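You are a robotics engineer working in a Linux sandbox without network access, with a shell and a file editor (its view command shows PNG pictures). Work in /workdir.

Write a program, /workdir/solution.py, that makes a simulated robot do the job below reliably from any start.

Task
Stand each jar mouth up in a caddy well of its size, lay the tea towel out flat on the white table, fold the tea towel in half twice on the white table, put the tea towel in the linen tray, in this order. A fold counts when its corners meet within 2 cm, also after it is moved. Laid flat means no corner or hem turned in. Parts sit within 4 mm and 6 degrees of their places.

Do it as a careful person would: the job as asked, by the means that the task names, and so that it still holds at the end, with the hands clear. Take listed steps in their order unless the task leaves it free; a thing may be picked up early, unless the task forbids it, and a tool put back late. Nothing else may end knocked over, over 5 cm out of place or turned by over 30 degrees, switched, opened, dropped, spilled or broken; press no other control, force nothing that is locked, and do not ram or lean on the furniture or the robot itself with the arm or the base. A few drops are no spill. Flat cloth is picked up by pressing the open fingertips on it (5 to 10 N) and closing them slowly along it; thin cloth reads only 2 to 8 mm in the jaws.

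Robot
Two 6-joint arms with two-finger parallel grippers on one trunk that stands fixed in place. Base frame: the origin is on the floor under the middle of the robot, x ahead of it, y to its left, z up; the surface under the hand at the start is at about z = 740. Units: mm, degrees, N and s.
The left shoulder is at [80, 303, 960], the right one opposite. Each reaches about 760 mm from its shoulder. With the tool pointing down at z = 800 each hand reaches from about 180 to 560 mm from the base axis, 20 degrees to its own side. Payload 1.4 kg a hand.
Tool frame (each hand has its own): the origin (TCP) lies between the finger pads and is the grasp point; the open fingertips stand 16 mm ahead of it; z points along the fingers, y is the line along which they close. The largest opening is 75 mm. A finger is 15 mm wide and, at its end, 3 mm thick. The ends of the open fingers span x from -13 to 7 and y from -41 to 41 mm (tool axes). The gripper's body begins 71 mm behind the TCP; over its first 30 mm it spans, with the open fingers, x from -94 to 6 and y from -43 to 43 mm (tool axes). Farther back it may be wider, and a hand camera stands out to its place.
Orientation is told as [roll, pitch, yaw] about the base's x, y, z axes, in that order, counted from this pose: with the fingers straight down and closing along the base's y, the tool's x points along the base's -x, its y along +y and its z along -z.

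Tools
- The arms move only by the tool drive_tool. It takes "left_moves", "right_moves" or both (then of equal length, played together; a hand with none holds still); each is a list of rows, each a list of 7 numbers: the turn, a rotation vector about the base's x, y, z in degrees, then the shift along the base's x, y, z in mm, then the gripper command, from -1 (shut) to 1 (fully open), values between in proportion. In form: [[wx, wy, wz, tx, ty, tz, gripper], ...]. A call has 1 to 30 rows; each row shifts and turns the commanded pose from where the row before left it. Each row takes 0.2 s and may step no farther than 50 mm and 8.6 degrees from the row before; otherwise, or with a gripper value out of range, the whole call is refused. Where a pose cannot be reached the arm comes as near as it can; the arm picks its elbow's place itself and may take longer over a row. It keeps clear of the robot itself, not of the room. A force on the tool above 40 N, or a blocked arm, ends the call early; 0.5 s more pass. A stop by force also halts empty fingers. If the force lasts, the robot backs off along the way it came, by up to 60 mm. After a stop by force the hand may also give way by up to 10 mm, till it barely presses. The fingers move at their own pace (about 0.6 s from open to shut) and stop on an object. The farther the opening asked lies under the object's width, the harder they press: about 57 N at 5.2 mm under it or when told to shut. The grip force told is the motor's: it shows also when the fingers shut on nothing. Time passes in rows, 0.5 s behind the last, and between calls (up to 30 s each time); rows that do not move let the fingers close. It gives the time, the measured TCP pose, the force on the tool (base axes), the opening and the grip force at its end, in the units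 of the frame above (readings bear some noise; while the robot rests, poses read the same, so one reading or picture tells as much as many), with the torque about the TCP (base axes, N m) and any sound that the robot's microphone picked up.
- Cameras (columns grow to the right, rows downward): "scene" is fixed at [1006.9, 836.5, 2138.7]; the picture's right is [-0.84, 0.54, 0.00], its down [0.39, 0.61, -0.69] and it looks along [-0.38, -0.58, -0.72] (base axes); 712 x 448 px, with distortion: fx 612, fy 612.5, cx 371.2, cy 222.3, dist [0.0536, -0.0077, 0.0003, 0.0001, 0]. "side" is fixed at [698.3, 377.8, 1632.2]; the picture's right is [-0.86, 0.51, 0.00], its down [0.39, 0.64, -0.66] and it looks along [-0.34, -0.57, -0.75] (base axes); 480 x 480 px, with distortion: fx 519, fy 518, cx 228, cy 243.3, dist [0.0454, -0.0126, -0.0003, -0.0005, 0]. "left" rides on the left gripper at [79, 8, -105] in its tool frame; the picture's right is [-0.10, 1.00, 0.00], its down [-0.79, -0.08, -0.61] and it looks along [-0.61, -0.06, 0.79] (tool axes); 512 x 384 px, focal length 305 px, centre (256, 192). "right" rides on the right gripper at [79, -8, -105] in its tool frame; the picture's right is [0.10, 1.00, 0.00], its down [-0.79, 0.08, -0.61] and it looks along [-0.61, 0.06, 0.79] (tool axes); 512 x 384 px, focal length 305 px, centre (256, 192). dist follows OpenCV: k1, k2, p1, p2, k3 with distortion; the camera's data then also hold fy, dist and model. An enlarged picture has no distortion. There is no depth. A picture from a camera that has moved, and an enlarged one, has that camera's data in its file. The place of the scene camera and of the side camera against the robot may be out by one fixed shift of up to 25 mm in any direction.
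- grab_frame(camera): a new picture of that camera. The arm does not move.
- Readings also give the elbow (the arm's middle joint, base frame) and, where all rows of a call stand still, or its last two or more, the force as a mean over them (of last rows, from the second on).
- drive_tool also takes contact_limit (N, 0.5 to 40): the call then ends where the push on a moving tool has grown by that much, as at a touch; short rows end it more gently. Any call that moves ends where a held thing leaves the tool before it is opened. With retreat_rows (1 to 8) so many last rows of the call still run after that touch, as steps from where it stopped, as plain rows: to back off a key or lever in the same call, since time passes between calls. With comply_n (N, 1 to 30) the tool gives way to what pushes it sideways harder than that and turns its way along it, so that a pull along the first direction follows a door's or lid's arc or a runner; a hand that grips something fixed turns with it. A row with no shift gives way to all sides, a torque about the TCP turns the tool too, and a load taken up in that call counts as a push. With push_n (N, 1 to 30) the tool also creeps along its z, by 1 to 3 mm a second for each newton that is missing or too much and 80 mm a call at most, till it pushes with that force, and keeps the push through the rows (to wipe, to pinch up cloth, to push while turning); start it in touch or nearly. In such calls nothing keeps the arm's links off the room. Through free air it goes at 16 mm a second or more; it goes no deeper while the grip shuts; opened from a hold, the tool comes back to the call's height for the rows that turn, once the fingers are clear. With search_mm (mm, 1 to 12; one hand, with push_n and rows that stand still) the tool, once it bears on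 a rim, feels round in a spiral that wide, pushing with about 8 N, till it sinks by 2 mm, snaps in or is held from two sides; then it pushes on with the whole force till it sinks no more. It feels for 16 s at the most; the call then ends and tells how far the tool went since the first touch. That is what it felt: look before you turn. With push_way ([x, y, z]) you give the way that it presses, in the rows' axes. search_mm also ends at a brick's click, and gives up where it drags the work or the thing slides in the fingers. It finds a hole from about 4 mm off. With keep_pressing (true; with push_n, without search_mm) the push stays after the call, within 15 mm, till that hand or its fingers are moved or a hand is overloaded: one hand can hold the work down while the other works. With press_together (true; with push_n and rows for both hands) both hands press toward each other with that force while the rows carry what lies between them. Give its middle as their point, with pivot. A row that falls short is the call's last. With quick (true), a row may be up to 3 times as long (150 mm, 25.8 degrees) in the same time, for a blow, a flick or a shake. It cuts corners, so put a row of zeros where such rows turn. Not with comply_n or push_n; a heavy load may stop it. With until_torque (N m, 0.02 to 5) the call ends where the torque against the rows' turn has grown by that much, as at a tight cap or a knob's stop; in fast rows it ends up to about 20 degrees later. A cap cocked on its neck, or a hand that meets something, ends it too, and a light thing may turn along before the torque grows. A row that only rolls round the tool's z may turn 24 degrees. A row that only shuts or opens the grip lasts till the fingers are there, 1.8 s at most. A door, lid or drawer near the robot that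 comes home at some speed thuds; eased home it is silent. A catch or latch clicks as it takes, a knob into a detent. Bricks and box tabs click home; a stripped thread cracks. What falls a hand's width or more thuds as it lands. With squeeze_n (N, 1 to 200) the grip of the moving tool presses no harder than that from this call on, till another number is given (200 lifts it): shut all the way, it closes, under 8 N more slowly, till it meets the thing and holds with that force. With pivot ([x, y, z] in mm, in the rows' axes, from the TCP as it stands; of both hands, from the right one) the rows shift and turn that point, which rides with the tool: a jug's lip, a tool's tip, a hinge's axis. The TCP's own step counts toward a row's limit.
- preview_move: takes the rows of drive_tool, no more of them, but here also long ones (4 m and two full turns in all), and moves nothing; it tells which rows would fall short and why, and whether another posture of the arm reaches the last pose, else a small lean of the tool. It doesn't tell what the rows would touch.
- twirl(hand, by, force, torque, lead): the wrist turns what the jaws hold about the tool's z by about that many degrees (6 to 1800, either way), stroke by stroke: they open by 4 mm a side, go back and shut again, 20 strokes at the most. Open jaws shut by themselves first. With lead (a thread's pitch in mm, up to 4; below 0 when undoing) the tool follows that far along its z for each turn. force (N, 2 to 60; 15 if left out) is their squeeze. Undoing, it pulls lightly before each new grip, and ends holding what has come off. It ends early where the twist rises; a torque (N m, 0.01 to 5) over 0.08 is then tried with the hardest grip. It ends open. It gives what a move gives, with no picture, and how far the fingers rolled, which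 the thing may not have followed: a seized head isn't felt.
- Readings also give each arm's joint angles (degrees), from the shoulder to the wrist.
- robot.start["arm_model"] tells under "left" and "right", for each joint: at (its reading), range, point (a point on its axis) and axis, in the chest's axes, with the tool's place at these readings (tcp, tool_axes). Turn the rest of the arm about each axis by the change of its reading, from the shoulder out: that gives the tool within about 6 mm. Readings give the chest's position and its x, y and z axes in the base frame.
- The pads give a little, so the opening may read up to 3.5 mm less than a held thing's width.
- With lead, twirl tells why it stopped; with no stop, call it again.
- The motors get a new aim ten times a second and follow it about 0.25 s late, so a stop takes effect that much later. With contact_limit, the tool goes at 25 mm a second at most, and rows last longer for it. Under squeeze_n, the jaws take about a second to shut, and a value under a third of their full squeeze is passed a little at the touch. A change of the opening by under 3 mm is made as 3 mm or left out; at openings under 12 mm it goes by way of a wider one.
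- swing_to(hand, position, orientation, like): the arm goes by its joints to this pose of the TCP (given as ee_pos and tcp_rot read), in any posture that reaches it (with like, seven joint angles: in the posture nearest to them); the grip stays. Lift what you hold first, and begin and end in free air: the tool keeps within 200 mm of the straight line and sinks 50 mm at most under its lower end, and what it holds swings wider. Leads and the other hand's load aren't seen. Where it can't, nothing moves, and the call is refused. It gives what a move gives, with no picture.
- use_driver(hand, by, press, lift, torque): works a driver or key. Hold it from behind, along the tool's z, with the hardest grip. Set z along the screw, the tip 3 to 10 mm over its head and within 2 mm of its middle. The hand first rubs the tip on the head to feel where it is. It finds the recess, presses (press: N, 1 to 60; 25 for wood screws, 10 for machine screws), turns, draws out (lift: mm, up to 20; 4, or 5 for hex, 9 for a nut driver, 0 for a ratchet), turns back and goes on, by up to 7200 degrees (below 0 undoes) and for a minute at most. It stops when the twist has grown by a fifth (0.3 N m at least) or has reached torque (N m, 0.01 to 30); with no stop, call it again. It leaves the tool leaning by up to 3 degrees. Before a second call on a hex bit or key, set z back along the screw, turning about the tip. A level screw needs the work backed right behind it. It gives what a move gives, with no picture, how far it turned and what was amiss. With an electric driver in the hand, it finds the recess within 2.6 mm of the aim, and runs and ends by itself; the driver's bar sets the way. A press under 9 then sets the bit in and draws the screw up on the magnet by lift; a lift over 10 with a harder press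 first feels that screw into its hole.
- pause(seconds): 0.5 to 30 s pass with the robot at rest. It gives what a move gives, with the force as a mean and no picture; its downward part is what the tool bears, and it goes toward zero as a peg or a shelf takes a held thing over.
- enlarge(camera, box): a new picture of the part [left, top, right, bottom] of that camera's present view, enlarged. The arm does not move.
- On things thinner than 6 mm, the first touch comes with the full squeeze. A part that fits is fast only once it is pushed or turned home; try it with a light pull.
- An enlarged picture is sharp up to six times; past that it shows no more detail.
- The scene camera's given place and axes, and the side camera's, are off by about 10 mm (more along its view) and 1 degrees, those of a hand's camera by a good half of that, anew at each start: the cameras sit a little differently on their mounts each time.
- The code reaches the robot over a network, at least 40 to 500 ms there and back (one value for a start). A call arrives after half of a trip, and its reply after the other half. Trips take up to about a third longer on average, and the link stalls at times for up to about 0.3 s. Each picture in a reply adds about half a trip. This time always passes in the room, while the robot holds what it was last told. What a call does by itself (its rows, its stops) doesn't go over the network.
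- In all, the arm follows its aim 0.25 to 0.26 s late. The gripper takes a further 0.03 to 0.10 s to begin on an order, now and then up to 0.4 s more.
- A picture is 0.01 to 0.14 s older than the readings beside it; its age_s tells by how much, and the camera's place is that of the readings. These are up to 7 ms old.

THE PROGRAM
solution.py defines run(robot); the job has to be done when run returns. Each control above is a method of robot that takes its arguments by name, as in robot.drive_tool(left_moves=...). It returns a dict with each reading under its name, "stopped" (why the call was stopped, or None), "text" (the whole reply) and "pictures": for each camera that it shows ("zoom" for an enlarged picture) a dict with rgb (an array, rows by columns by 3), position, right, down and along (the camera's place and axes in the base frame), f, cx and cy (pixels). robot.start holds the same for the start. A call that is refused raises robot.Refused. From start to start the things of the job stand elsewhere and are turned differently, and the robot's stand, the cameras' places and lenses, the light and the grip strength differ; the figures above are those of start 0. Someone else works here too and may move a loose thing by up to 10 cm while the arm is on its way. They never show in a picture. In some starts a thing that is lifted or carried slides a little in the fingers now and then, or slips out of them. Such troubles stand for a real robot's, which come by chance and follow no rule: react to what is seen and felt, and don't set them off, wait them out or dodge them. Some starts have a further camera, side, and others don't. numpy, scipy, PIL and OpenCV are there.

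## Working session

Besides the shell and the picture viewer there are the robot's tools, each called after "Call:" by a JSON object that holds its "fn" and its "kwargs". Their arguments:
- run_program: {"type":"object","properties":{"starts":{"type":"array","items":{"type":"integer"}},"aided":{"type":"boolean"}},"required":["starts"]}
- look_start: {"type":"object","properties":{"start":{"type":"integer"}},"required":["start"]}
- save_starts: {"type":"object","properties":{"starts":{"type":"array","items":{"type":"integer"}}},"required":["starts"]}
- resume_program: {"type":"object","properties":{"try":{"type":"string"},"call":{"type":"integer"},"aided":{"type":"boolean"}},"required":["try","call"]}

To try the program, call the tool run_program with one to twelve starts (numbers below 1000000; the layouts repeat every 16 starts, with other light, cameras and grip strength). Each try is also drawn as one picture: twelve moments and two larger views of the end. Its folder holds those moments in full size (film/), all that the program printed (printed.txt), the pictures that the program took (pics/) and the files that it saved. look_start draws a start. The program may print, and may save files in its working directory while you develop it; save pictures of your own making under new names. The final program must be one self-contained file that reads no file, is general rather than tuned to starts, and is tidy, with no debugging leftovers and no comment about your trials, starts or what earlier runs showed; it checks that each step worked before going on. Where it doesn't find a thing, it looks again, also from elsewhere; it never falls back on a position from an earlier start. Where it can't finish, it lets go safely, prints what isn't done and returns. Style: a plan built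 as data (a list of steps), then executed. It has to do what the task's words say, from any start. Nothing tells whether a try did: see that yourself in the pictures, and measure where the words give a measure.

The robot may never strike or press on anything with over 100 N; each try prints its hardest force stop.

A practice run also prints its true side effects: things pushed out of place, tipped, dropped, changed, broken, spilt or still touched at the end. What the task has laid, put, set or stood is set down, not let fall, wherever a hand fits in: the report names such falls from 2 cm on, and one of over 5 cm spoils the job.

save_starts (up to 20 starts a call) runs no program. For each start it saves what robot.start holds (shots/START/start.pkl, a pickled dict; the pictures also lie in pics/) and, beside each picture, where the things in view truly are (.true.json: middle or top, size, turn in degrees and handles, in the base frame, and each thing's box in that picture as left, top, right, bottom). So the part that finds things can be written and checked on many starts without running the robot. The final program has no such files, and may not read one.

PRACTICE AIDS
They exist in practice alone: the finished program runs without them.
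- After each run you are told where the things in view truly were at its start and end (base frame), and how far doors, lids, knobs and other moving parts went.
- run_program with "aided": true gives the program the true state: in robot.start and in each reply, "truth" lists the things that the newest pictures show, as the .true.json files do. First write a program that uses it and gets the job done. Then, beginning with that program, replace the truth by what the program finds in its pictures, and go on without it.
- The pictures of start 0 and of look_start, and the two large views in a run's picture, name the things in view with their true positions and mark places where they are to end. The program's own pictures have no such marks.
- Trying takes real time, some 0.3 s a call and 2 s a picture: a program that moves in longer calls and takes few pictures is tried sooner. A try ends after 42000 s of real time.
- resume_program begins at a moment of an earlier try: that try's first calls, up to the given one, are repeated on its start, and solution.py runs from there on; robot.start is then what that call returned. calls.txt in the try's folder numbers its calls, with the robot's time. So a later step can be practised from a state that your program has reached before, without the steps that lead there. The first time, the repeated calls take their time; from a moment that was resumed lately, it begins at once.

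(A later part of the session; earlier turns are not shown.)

View /workdir/view/a.png

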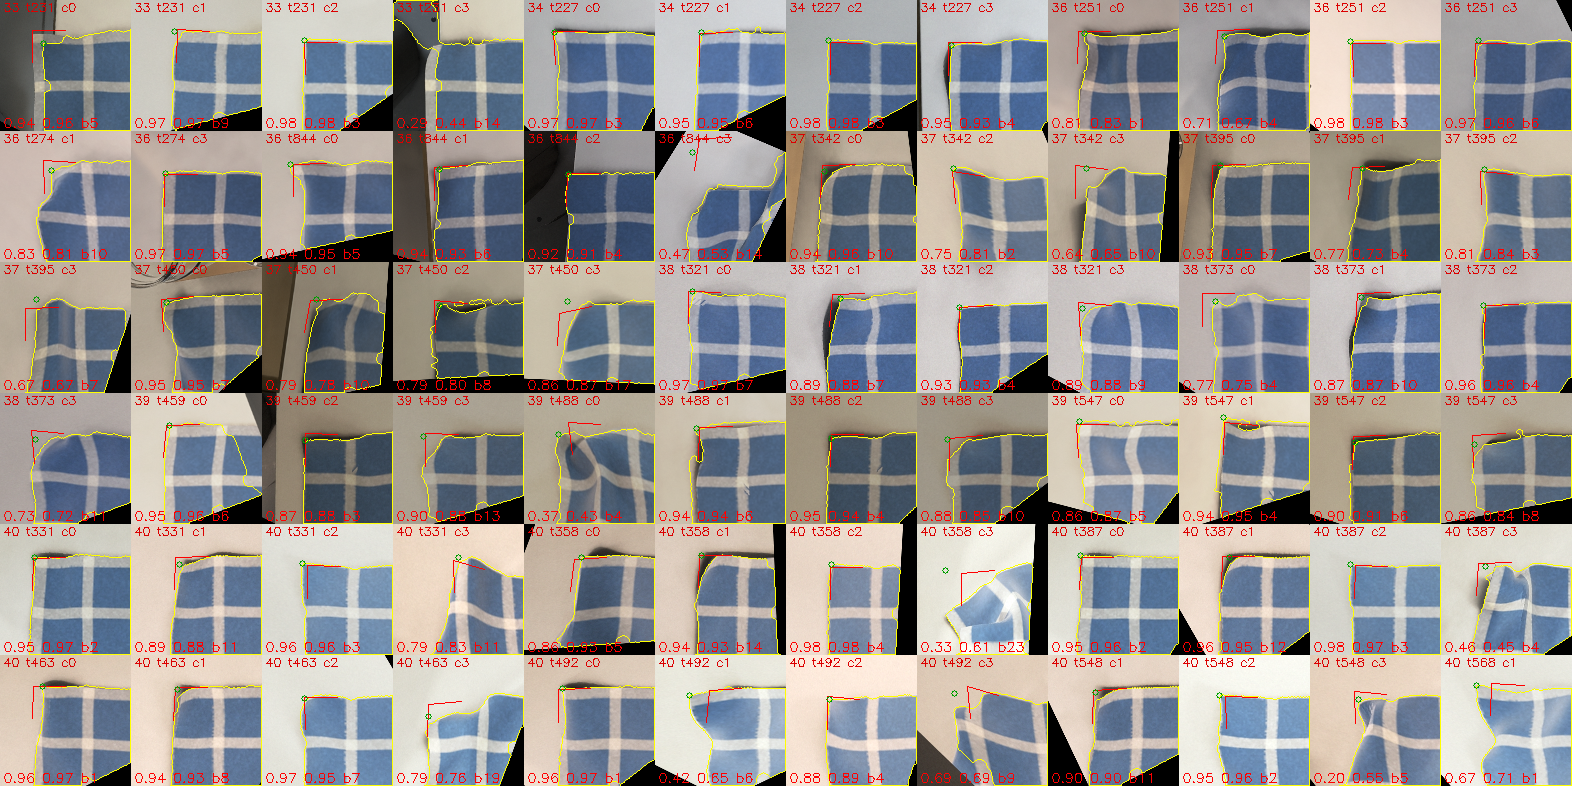

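```bash
cd /workdir; python3 dev/t74.py 2 0 32; cp view/a.png view/b.png; python3 dev/t74.py 4 0 10; python3 -c "
import cv2,numpy as np
a,b=cv2.imread('view/b.png'),cv2.imread('view/a.png'); b=cv2.resize(b,None,fx=.6,fy=.6,interpolation=cv2.INTER_AREA); b=np.pad(b,((0,0),(0,a.shape[1]-b.shape[1]),(0,0))); cv2.imwrite('view/a.png',np.vstack([a,b]))"
```

```text
(no output)
```

View /workdir/view/a.png

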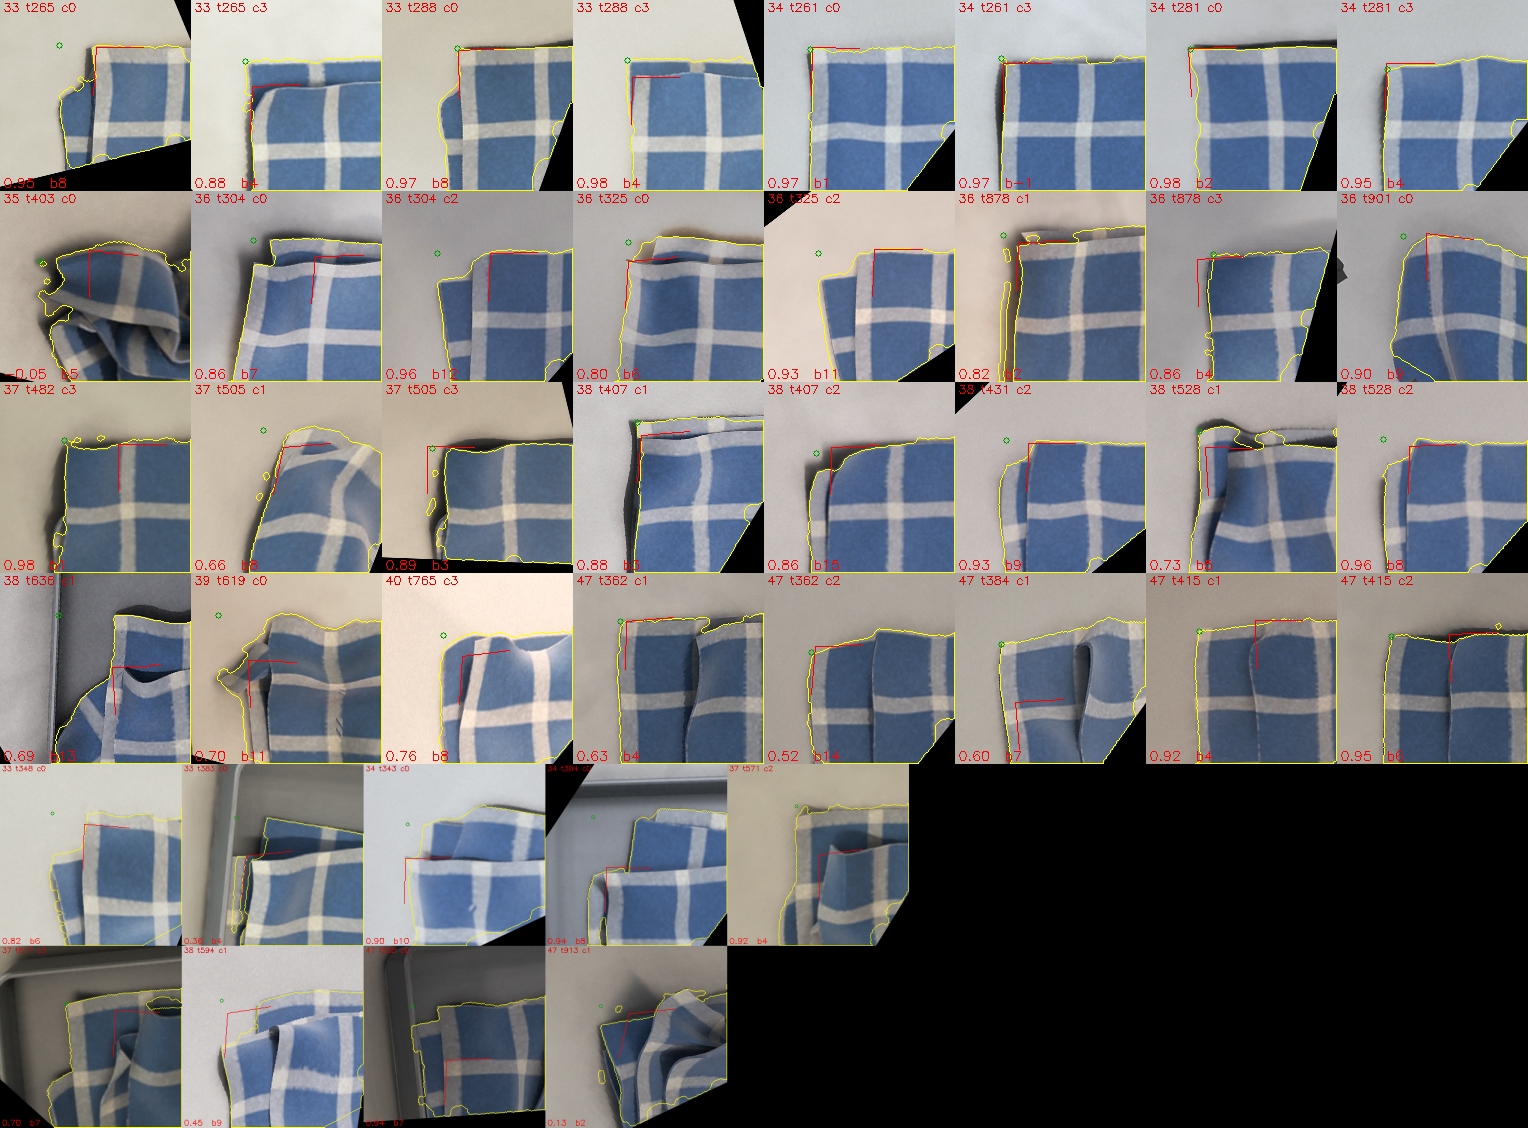

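```bash
cd /workdir; cp -r src dev/old/src_0400; grep -n "np.stack(np.meshgrid(steps, steps)" src/*; grep -n "def tray" -B2 -A8 src/35_calib.py; grep -n "TRAY_HALF\|TRAY_FLOOR\|TRAY_TOP" src/35_calib.py | head -4; cat dev/ed.py; sed -n 30,106p src/00_head.py | grep -n "^def "
```

```text
src/40_find.py:63:        self.points = self.origin + np.stack(np.meshgrid(steps, steps), axis=-1)
src/42_jars_see.py:90:    return at_height(np.stack(np.meshgrid(steps, steps), axis=-1).reshape(-1, 2), 0.0)
src/70_towel_see.py:103:        own = np.stack(np.meshgrid(steps, steps), axis=-1) + self.spot
52-
53-    @classmethod
54:    def tray(cls, place):
55-        rim = rectangle_outline(TRAY_HALF, TRAY_TOP, 7, (0.3, 0.4, 0.3), inset=18, is_rim=True)
56-        return cls(place, TRAY_HALF, TRAY_TOP, [rim])
57-
58-    @property
59-    def axes(self):
60-        return turn_about(2, self.place[2])
61-
62-    @property
6:TRAY_HALF, TRAY_TOP, TRAY_FLOOR = np.array([127.5, 107.5]), TABLE_Z + 25, TABLE_Z + 4
55:        rim = rectangle_outline(TRAY_HALF, TRAY_TOP, 7, (0.3, 0.4, 0.3), inset=18, is_rim=True)
56:        return cls(place, TRAY_HALF, TRAY_TOP, [rim])
def sub(p,*pairs):
    p='/workdir/src/'+p.removeprefix('src/') if not p.startswith('/') else p; s=open(p).read()
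    for a,b in pairs:
        assert s.count(a)==1,(p,a,s.count(a)); s=s.replace(a,b)
    open(p,'w').write(s)
def between(p,start,end,new):
    """replace from `start` up to (not including) `end` (None: to the end)"""
    p='/workdir/src/'+p.removeprefix('src/') if not p.startswith('/') else p; s=open(p).read()
    assert s.count(start)==1,(p,start,s.count(start)); i=s.index(start); j=s.index(end,i+1) if end else len(s)
    open(p,'w').write(s[:i]+new+s[j:])
8:def norm(v):
12:def unit(v):
17:def at_height(point, z):
23:def heading(angle):
27:def bearing(v):
31:def wrap(angle, period=2 * np.pi):
35:def turn_about(axis, angle):
47:def from_rotvec(v):
51:def to_rotvec(matrix):
55:def left_of(way):
59:def tilted(tilt):
64:def tilt_of(axis):
68:def attitude(yaw, lean):
73:def outside_prism(beside, above):
```

```bash
cd /workdir; ls src dev; wc -l src/*
```

```text
dev:
__pycache__
c.sh
ed.py
fake.py
harness.py
hauls.py
jr.py
kin.py
kit3.py
kit3_hook.txt
kit6.py
lg.py
mont.py
o.sh
old
pick.py
pics.py
pnp.pkl
r.sh
r2.sh
replay.py
rows.py
s.sh
seg.py
seq.py
smoke.sh
sol.py
stack.py
sum.py
t1.py
t10.py
t11.py
t12.py
t13.py
t14.py
t15.py
t16.py
t17.py
t18.py
t19.py
t2.py
t20.py
t21.py
t22.py
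t23.py
t24.py
t25.py
t26.py
t27.py
t28.py
t29.py
t3.py
t30.py
t31.py
t32.py
t33.py
t34.py
t35.py
t36.py
t37.py
t38.py
t39.py
t3b.py
t4.py
t40.py
t41.py
t42.py
t43.py
t44.py
t45.py
t46.py
t47.py
t48.py
t49.py
t5.py
t50.py
t51.py
t52.py
t53.py
t54.py
t55.py
t56.py
t57.py
t58.py
t59.py
t6.py
t60.py
t61.py
t62.py
t63.py
t64.py
t65.py
t66.py
t67.py
t68.py
t7.py
t70.py
t71.py
t72.py
t73.py
t74.py
t75.py
t76.py
t77.py
t78.py
t79.py
t8.py
t80.py
t9.py
truth.py
tw.py
vis0.py
x_calib.py
x_full.py
x_jars.py
x_r.py
x_r1.py
x_r2.py
x_r3.py
x_smoke.py
x_smoke2.py
x_towel.py
xbot.py

src:
00_head.py
10_arm.py
20_rig.py
30_view.py
35_calib.py
40_find.py
42_jars_see.py
43_close.py
45_room.py
50_station.py
55_survey.py
60_jar_plan.py
62_jar_move.py
70_towel_see.py
72_towel_haul.py
74_towel_steps.py
80_plan.py
   106 src/00_head.py
   196 src/10_arm.py
   144 src/20_rig.py
   144 src/30_view.py
   250 src/35_calib.py
   148 src/40_find.py
   145 src/42_jars_see.py
    99 src/43_close.py
    81 src/45_room.py
   160 src/50_station.py
   178 src/55_survey.py
   119 src/60_jar_plan.py
   252 src/62_jar_move.py
   264 src/70_towel_see.py
   369 src/72_towel_haul.py
   405 src/74_towel_steps.py
    41 src/80_plan.py
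  3101 total
```

```bash
cd /workdir; cat src/70*
```

```text
# -------------------------------------------------------------------------------- seeing the towel

TOWEL_LENGTH, TOWEL_WIDTH, CLOTH_Z = 388.0, 310.0, TABLE_Z + 2
TOWEL_AREA = TOWEL_LENGTH * TOWEL_WIDTH
OUTLINE_STEP = 4.0
CHECK, STRIPE = 39.3, 8.6


def blue_cells(grid, view, shown):
    """Those of the cells shown that are clearly bluer than the white table, with the stripes between them."""
    shade = np.log(grid.map(view, blur(view.rgb, 0.8), CLOTH_Z) + 12)
    tint = shade[..., 2] - shade[..., 0]
    tint -= np.clip(np.percentile(np.append(tint[shown], 0), 25), -0.25, 0.08)
    level = np.clip(0.45 * np.median(np.append(tint[shown & (tint > 0.2)], 1)), 0.14, 0.22)
    blue = cv2.morphologyEx(np.uint8(shown & (tint > level)), cv2.MORPH_OPEN, disc(1))
    return cv2.morphologyEx(blue, cv2.MORPH_CLOSE, disc(7))


def shaded_cells(grid, eye, box, top):
    """The cells of the table that a box covers or hides from an eye."""
    corners = at_height(box.corners, top)
    shadow = eye + (corners - eye) * (eye[2] - TABLE_Z) / max(eye[2] - top, 20)
    hull = cv2.convexHull(grid.to_cells(np.vstack([corners, shadow])).astype(np.int32))
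    return cv2.fillConvexPoly(np.zeros(grid.points.shape[:2], np.uint8), hull, 1) > 0


def thread_directions(colours):
    """The direction of the towel's check in each cell, as a complex number of four times its angle."""
    down, right = np.gradient(blur(np.log(colours[..., 0] + 20), 1.0))
    slope = right + 1j * down
    return slope ** 4 / (abs(slope) ** 3 + 1e-9)


def cloth_and_bare(room, grid, view):
    """The cells in which a view shows the towel, and those in which it shows that the towel is not."""
    shown = grid.shown(view, CLOTH_Z) & ~shaded_cells(grid, view.position, room.caddy, SAFE_HEIGHT)
    blue = blue_cells(grid, view, shown & (room.table.outside(grid.points) < -5))
    return blue, cv2.erode(np.uint8(shown), disc(3)) & (1 - blue)


def side_lengths(corners):
    return norm(np.roll(corners, -1, axis=0) - corners)


def evenly_spaced(ring):
    ring = np.vstack([ring, ring[0]])
    way = np.concatenate([[0], np.cumsum(norm(np.diff(ring, axis=0)))])
    return resample(ring, way, np.arange(0, way[-1] + 1e-6, OUTLINE_STEP))


def with_pale_border(outline, views):
    """The outline of the blue, widened as far as the stripes that cross it go on."""
    def smooth(values, length):
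        return gaussian_filter1d(values, length / OUTLINE_STEP, axis=0, mode="wrap")

    outline, offsets = smooth(outline, 3), np.arange(-5.0, 14)
    normals = left_of(unit(np.roll(outline, 3, axis=0) - np.roll(outline, -3, axis=0)))
    points = at_height(outline[:, None] + offsets[:, None] * normals[:, None], CLOTH_Z)
    echo = np.zeros(points.shape[:2])
    for view in views:
        red = sample(np.where(view.unhidden(), np.log(view.rgb[..., 0] + np.float32(20)), np.nan), view.project(points))
        stripes = red - smooth(red, 10)
        echo += np.where(np.isfinite(stripes).all(axis=1, keepdims=True), stripes * stripes[:, :1], 0)
    echo = smooth(echo, 14)
    border = np.minimum.accumulate(echo > 0.3 * echo[:, :1], axis=1).sum(axis=1) + offsets[0] - 1
    return evenly_spaced(outline + median_filter(np.maximum(border, 0), 21, mode="wrap")[:, None] * normals)


@dataclass
class Hem:
    """A straight stretch of the outline; `flaw` tells by how much it is unlike a whole side of the towel."""
    start: np.ndarray
    end: np.ndarray
    alignment: float
    flaw: float


@dataclass
class Patch:
    """The part of the uppermost cloth round a spot, which counts from a corner along its two hems.

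    The check ends in a pale stripe at those hems that face the way `pale`, and in blue at the others.
    """
    corner: np.ndarray
    hems: np.ndarray
    pale: np.ndarray
    spot: tuple = (26, 26)

    def check(self, own):
        """How blue the cloth is at places that count from the corner."""
        is_stripe = -own * np.sign(self.hems @ self.pale) % CHECK < STRIPE
        return blur(np.where(is_stripe, 0.3, 1).prod(axis=-1) * (own > 0).all(axis=-1), 1.2)

    def tint(self, view, own):
        """How blue a view shows such places, and whether it shows them."""
        pixels = view.project(self.corner + own @ self.hems)
        shade = np.log(sample(blur(view.rgb, 0.6), pixels, 0) + 12)
        return shade[..., 2] - shade[..., 0], sample(view.unhidden(), pixels, 0) > 0.9

    def locate(self, view, reach=15):
        """How well a view shows the check near there (1 at best), and by how much it lies off."""
        steps, inner = np.arange(-48.0 - reach, 49 + reach), np.s_[reach:-reach, reach:-reach]
        own = np.stack(np.meshgrid(steps, steps), axis=-1) + self.spot
        check, (tint, shown) = self.check(own), self.tint(view, own[inner])
        if (shown * check[inner]).sum() < 500:
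            return 0.0, np.zeros(3)
        match = np.nan_to_num(cv2.matchTemplate(check, tint, cv2.TM_CCOEFF_NORMED, mask=np.float32(shown)), posinf=0)
        return match.max(), (reach - np.array(np.unravel_index(match.argmax(), match.shape))[::-1]) @ self.hems

    def tuck(self, views):
        """How much is missing at the corner, along its diagonal."""
        own, evidence = np.stack(np.meshgrid(*[np.arange(-12, 48)] * 2), axis=-1), []
        check = self.check(own)
        for view in views:
            match, shift = self.locate(view)
            tint, shown = replace(self, corner=self.corner + shift).tint(view, own)
            if match > 0.6 and shown.all():
                table, blue = np.median(tint[check < 0.01]), np.median(tint[check > 0.99])
                surplus = check * ((tint - table) / (blue - table) - check / 2)
                evidence.append(np.bincount(own.sum(axis=-1).clip(min=0).ravel(), surplus.ravel()).cumsum())
        return np.sum(evidence, axis=0).argmin() / np.sqrt(2) if evidence else np.nan


@dataclass
class Oblong:
    """The flat or folded towel, with the way to its `front` and that to the corner of its two pale hems."""
    corners: np.ndarray
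    front: np.ndarray
    pale: np.ndarray

    @property
    def frame(self):
        """Its middle, its axes with x along those sides that point most to the front, and its half size."""
        middle, sides = self.corners.mean(axis=0), np.roll(self.corners, -1, axis=0) - self.corners
        axes = turn_about(2, bearing(max(unit(sides - np.roll(sides, 2, axis=0)), key=lambda way: way @ self.front)))
        return middle, axes, abs((self.corners - middle) @ axes).mean(axis=0)[:2]

    def moved(self, goal, goal_axes):
        middle, axes, _ = self.frame
        turn = axes @ goal_axes.T
        return Oblong(goal + (self.corners - middle) @ turn, self.front @ turn, self.pale @ turn)


class Towel:
    """The towel's outline on the table, anticlockwise: where some view shows it and none shows bare table."""

    def __init__(self, room, views):
        self.room, self.views, self.grid = room, views, Grid(room.table.middle, 560, 2)
        grid = self.grid
        cloth, bare = np.max([cloth_and_bare(room, grid, view) for view in views], axis=0)
        blue = cv2.morphologyEx(cv2.morphologyEx(cloth & (1 - bare), cv2.MORPH_OPEN, disc(1)), cv2.MORPH_CLOSE, disc(7))
        contours, _ = cv2.findContours(blue, cv2.RETR_EXTERNAL, cv2.CHAIN_APPROX_NONE)
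        contour = max(contours, key=cv2.contourArea, default=np.zeros((1, 1, 2), np.int32))[::-1, 0]
        self.share_seen = cv2.dilate(bare, disc(5))[contour[:, 1], contour[:, 0]].mean()
        self.outline = with_pale_border(evenly_spaced(at_height(grid.to_room(contour), TABLE_Z)), views)
        self.area = cv2.contourArea(np.float32(self.outline[:, :2]))
        self.mask = cv2.fillPoly(0 * blue, [np.rint(grid.to_cells(self.outline)).astype(np.int32)], 1)
        self.points = at_height(grid.points[self.mask > 0], TABLE_Z)
        self.middle, self.footprint = self.points.mean(axis=0), grid.points[::7, ::7][self.mask[::7, ::7] > 0]

    def depth(self, points):
        """How far points lie inside the outline."""
        inside = cv2.distanceTransform(self.mask, cv2.DIST_L2, 5)
        return self.grid.cell * sample(inside, self.grid.to_cells(points), 0)

    def has_moved(self, view):
        """Whether a view shows bare table where the towel was, or, if that lay flat, cloth beside it."""
        cloth, bare = cloth_and_bare(self.room, self.grid, view)
        beside = 1 - cv2.dilate(self.mask, disc(14 if self.raggedness < 15 and self.area > 0.4 * TOWEL_AREA else 60))
        return (bare & cv2.erode(self.mask, disc(11)) | cloth & beside & cv2.dilate(self.mask, disc(40))).sum() > 300

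    @property
    def sides(self):
        """The lengths of the sides, in two pairs of a short and a long one."""
        return np.sort(side_lengths(self.corners).reshape(2, 2))

    @property
    def raggedness(self):
        """How far the outline strays from the four-sided figure that fits it."""
        sides = np.linspace(self.corners, np.roll(self.corners, -1, axis=0), 80).reshape(-1, 1, 3)
        distances = norm(sides - self.outline)
        return max(distances.min(axis=0).max(), distances.min(axis=1).max())

    def corner_patches(self, pale, z=CLOTH_Z):
        sides = np.roll(self.corners, -1, axis=0) - self.corners
        ways = unit(sides - np.roll(sides, 2, axis=0))
        return [Patch(at_height(corner, z), np.array([ways[i], -ways[i - 1]]), pale) for i, corner in enumerate(self.corners)]

    def pale_way(self):
        """The way from the flat towel's middle to the corner at which its two pale hems meet."""
        return max(unit(self.corners - self.middle), key=lambda pale: sum(
            patch.locate(view)[0] for patch in self.corner_patches(pale) for view in self.views))

    @cached_property
    def tucks(self):
        return np.array([patch.tuck(self.views) for patch in self.corner_patches(self.pale_way())])

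    def tips(self):
        """The points of the outline that stand out most, the farthest first."""
        tips = []
        for point in self.outline[np.argsort(-norm(self.outline - self.middle))]:
            if all(norm(point - tip) > 110 for tip in tips):
                tips.append(point)
        return tips

    def hems(self):
        """The straight stretches of the outline, with how well each runs along the check."""
        count, spans = len(self.outline), np.arange(int(1.4 * TOWEL_LENGTH / OUTLINE_STEP))
        ahead = self.outline[(np.arange(count)[:, None] + spans) % count] - self.outline[:, None]
        bulge = np.tril(abs(left_of(unit(ahead)) @ np.swapaxes(ahead, 1, 2))).max(axis=2)
        merit = (norm(ahead) - 3 * bulge) * (bulge < 3 + 0.04 * norm(ahead))
        threads, hems = self.grid.merge(self.views, CLOTH_Z, thread_directions)[self.mask > 0], []
        while merit.max() > 110:
            first, span = np.unravel_index(merit.argmax(), merit.shape)
            start, along, length = self.outline[first], unit(ahead[first, span]), norm(ahead[first, span])
            offset = (np.arange(count)[:, None] - first) % count
            merit[(offset < span - 3) | (offset + spans > count + 3)] = 0
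            x, y = (self.points - start) @ along, (self.points - start) @ left_of(along)
            band = threads[(x > 0) & (x < length) & (y > bulge[first, span] + 5) & (y < 70)]
            alignment = (band.sum() * np.exp(-4j * bearing(along))).real / (abs(band).sum() + 1e-9)
            overhang = np.ptp(np.append(x[y < 60], [0, length])) - length
            shortfall = min(abs(length + 8 - side) for side in (TOWEL_WIDTH, TOWEL_LENGTH))
            hems.append(Hem(start, start + length * along, alignment, overhang + shortfall))
        return hems

    @cached_property
    def corners(self):
        """The corners, anticlockwise, of the four-sided figure that fits the outline."""
        corners = at_height(cv2.boxPoints(cv2.minAreaRect(np.float32(self.outline[:, :2]))), TABLE_Z)
        for _ in range(3):
            normals = left_of(unit(np.roll(corners, -1, axis=0) - corners))
            nearest = abs(self.outline @ normals.T - (corners * normals).sum(axis=1)).argmin(axis=1)
            if np.bincount(nearest, minlength=4).min() < 5:
                break
            lines = np.array([cv2.fitLine(np.float32(self.outline[nearest == side, :2]), cv2.DIST_HUBER, 0, 0.01, 0.01)
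                              for side in range(4)])[..., 0]
            lines = np.cross(at_height(lines[:, 2:], 1.0), at_height(lines, 0.0))
            crossings = np.cross(np.roll(lines, 1, axis=0), lines)
            if abs(crossings[:, 2]).min() < 0.7:
                break
            corners = at_height(crossings / crossings[:, 2:], TABLE_Z)
        return corners


def see_towel(station, near=None):
    """Looks for the towel around some points, and all over the table if it is not wholly there."""
    room, views = station.room, []
    for attempt in range(4):
        points = table_points(room.table, 45)
        if near is not None:
            points = points[norm(points[:, None, :2] - near[:, :2]).min(axis=1) < 70]
        views += station.overlook(station.arms, points)
        if attempt == 1:
            station.park(showing=points)
        if attempt < 2:
            views += station.watch(surroundings(points, 40))
        towel = Towel(room, views)
        near = towel.footprint if towel.area > 0.1 * TOWEL_AREA else None
        if near is not None and towel.share_seen > 0.98 - 0.15 * attempt:
            room.towel = near
            return towel
    raise Trouble("the tea towel is not in sight")
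```

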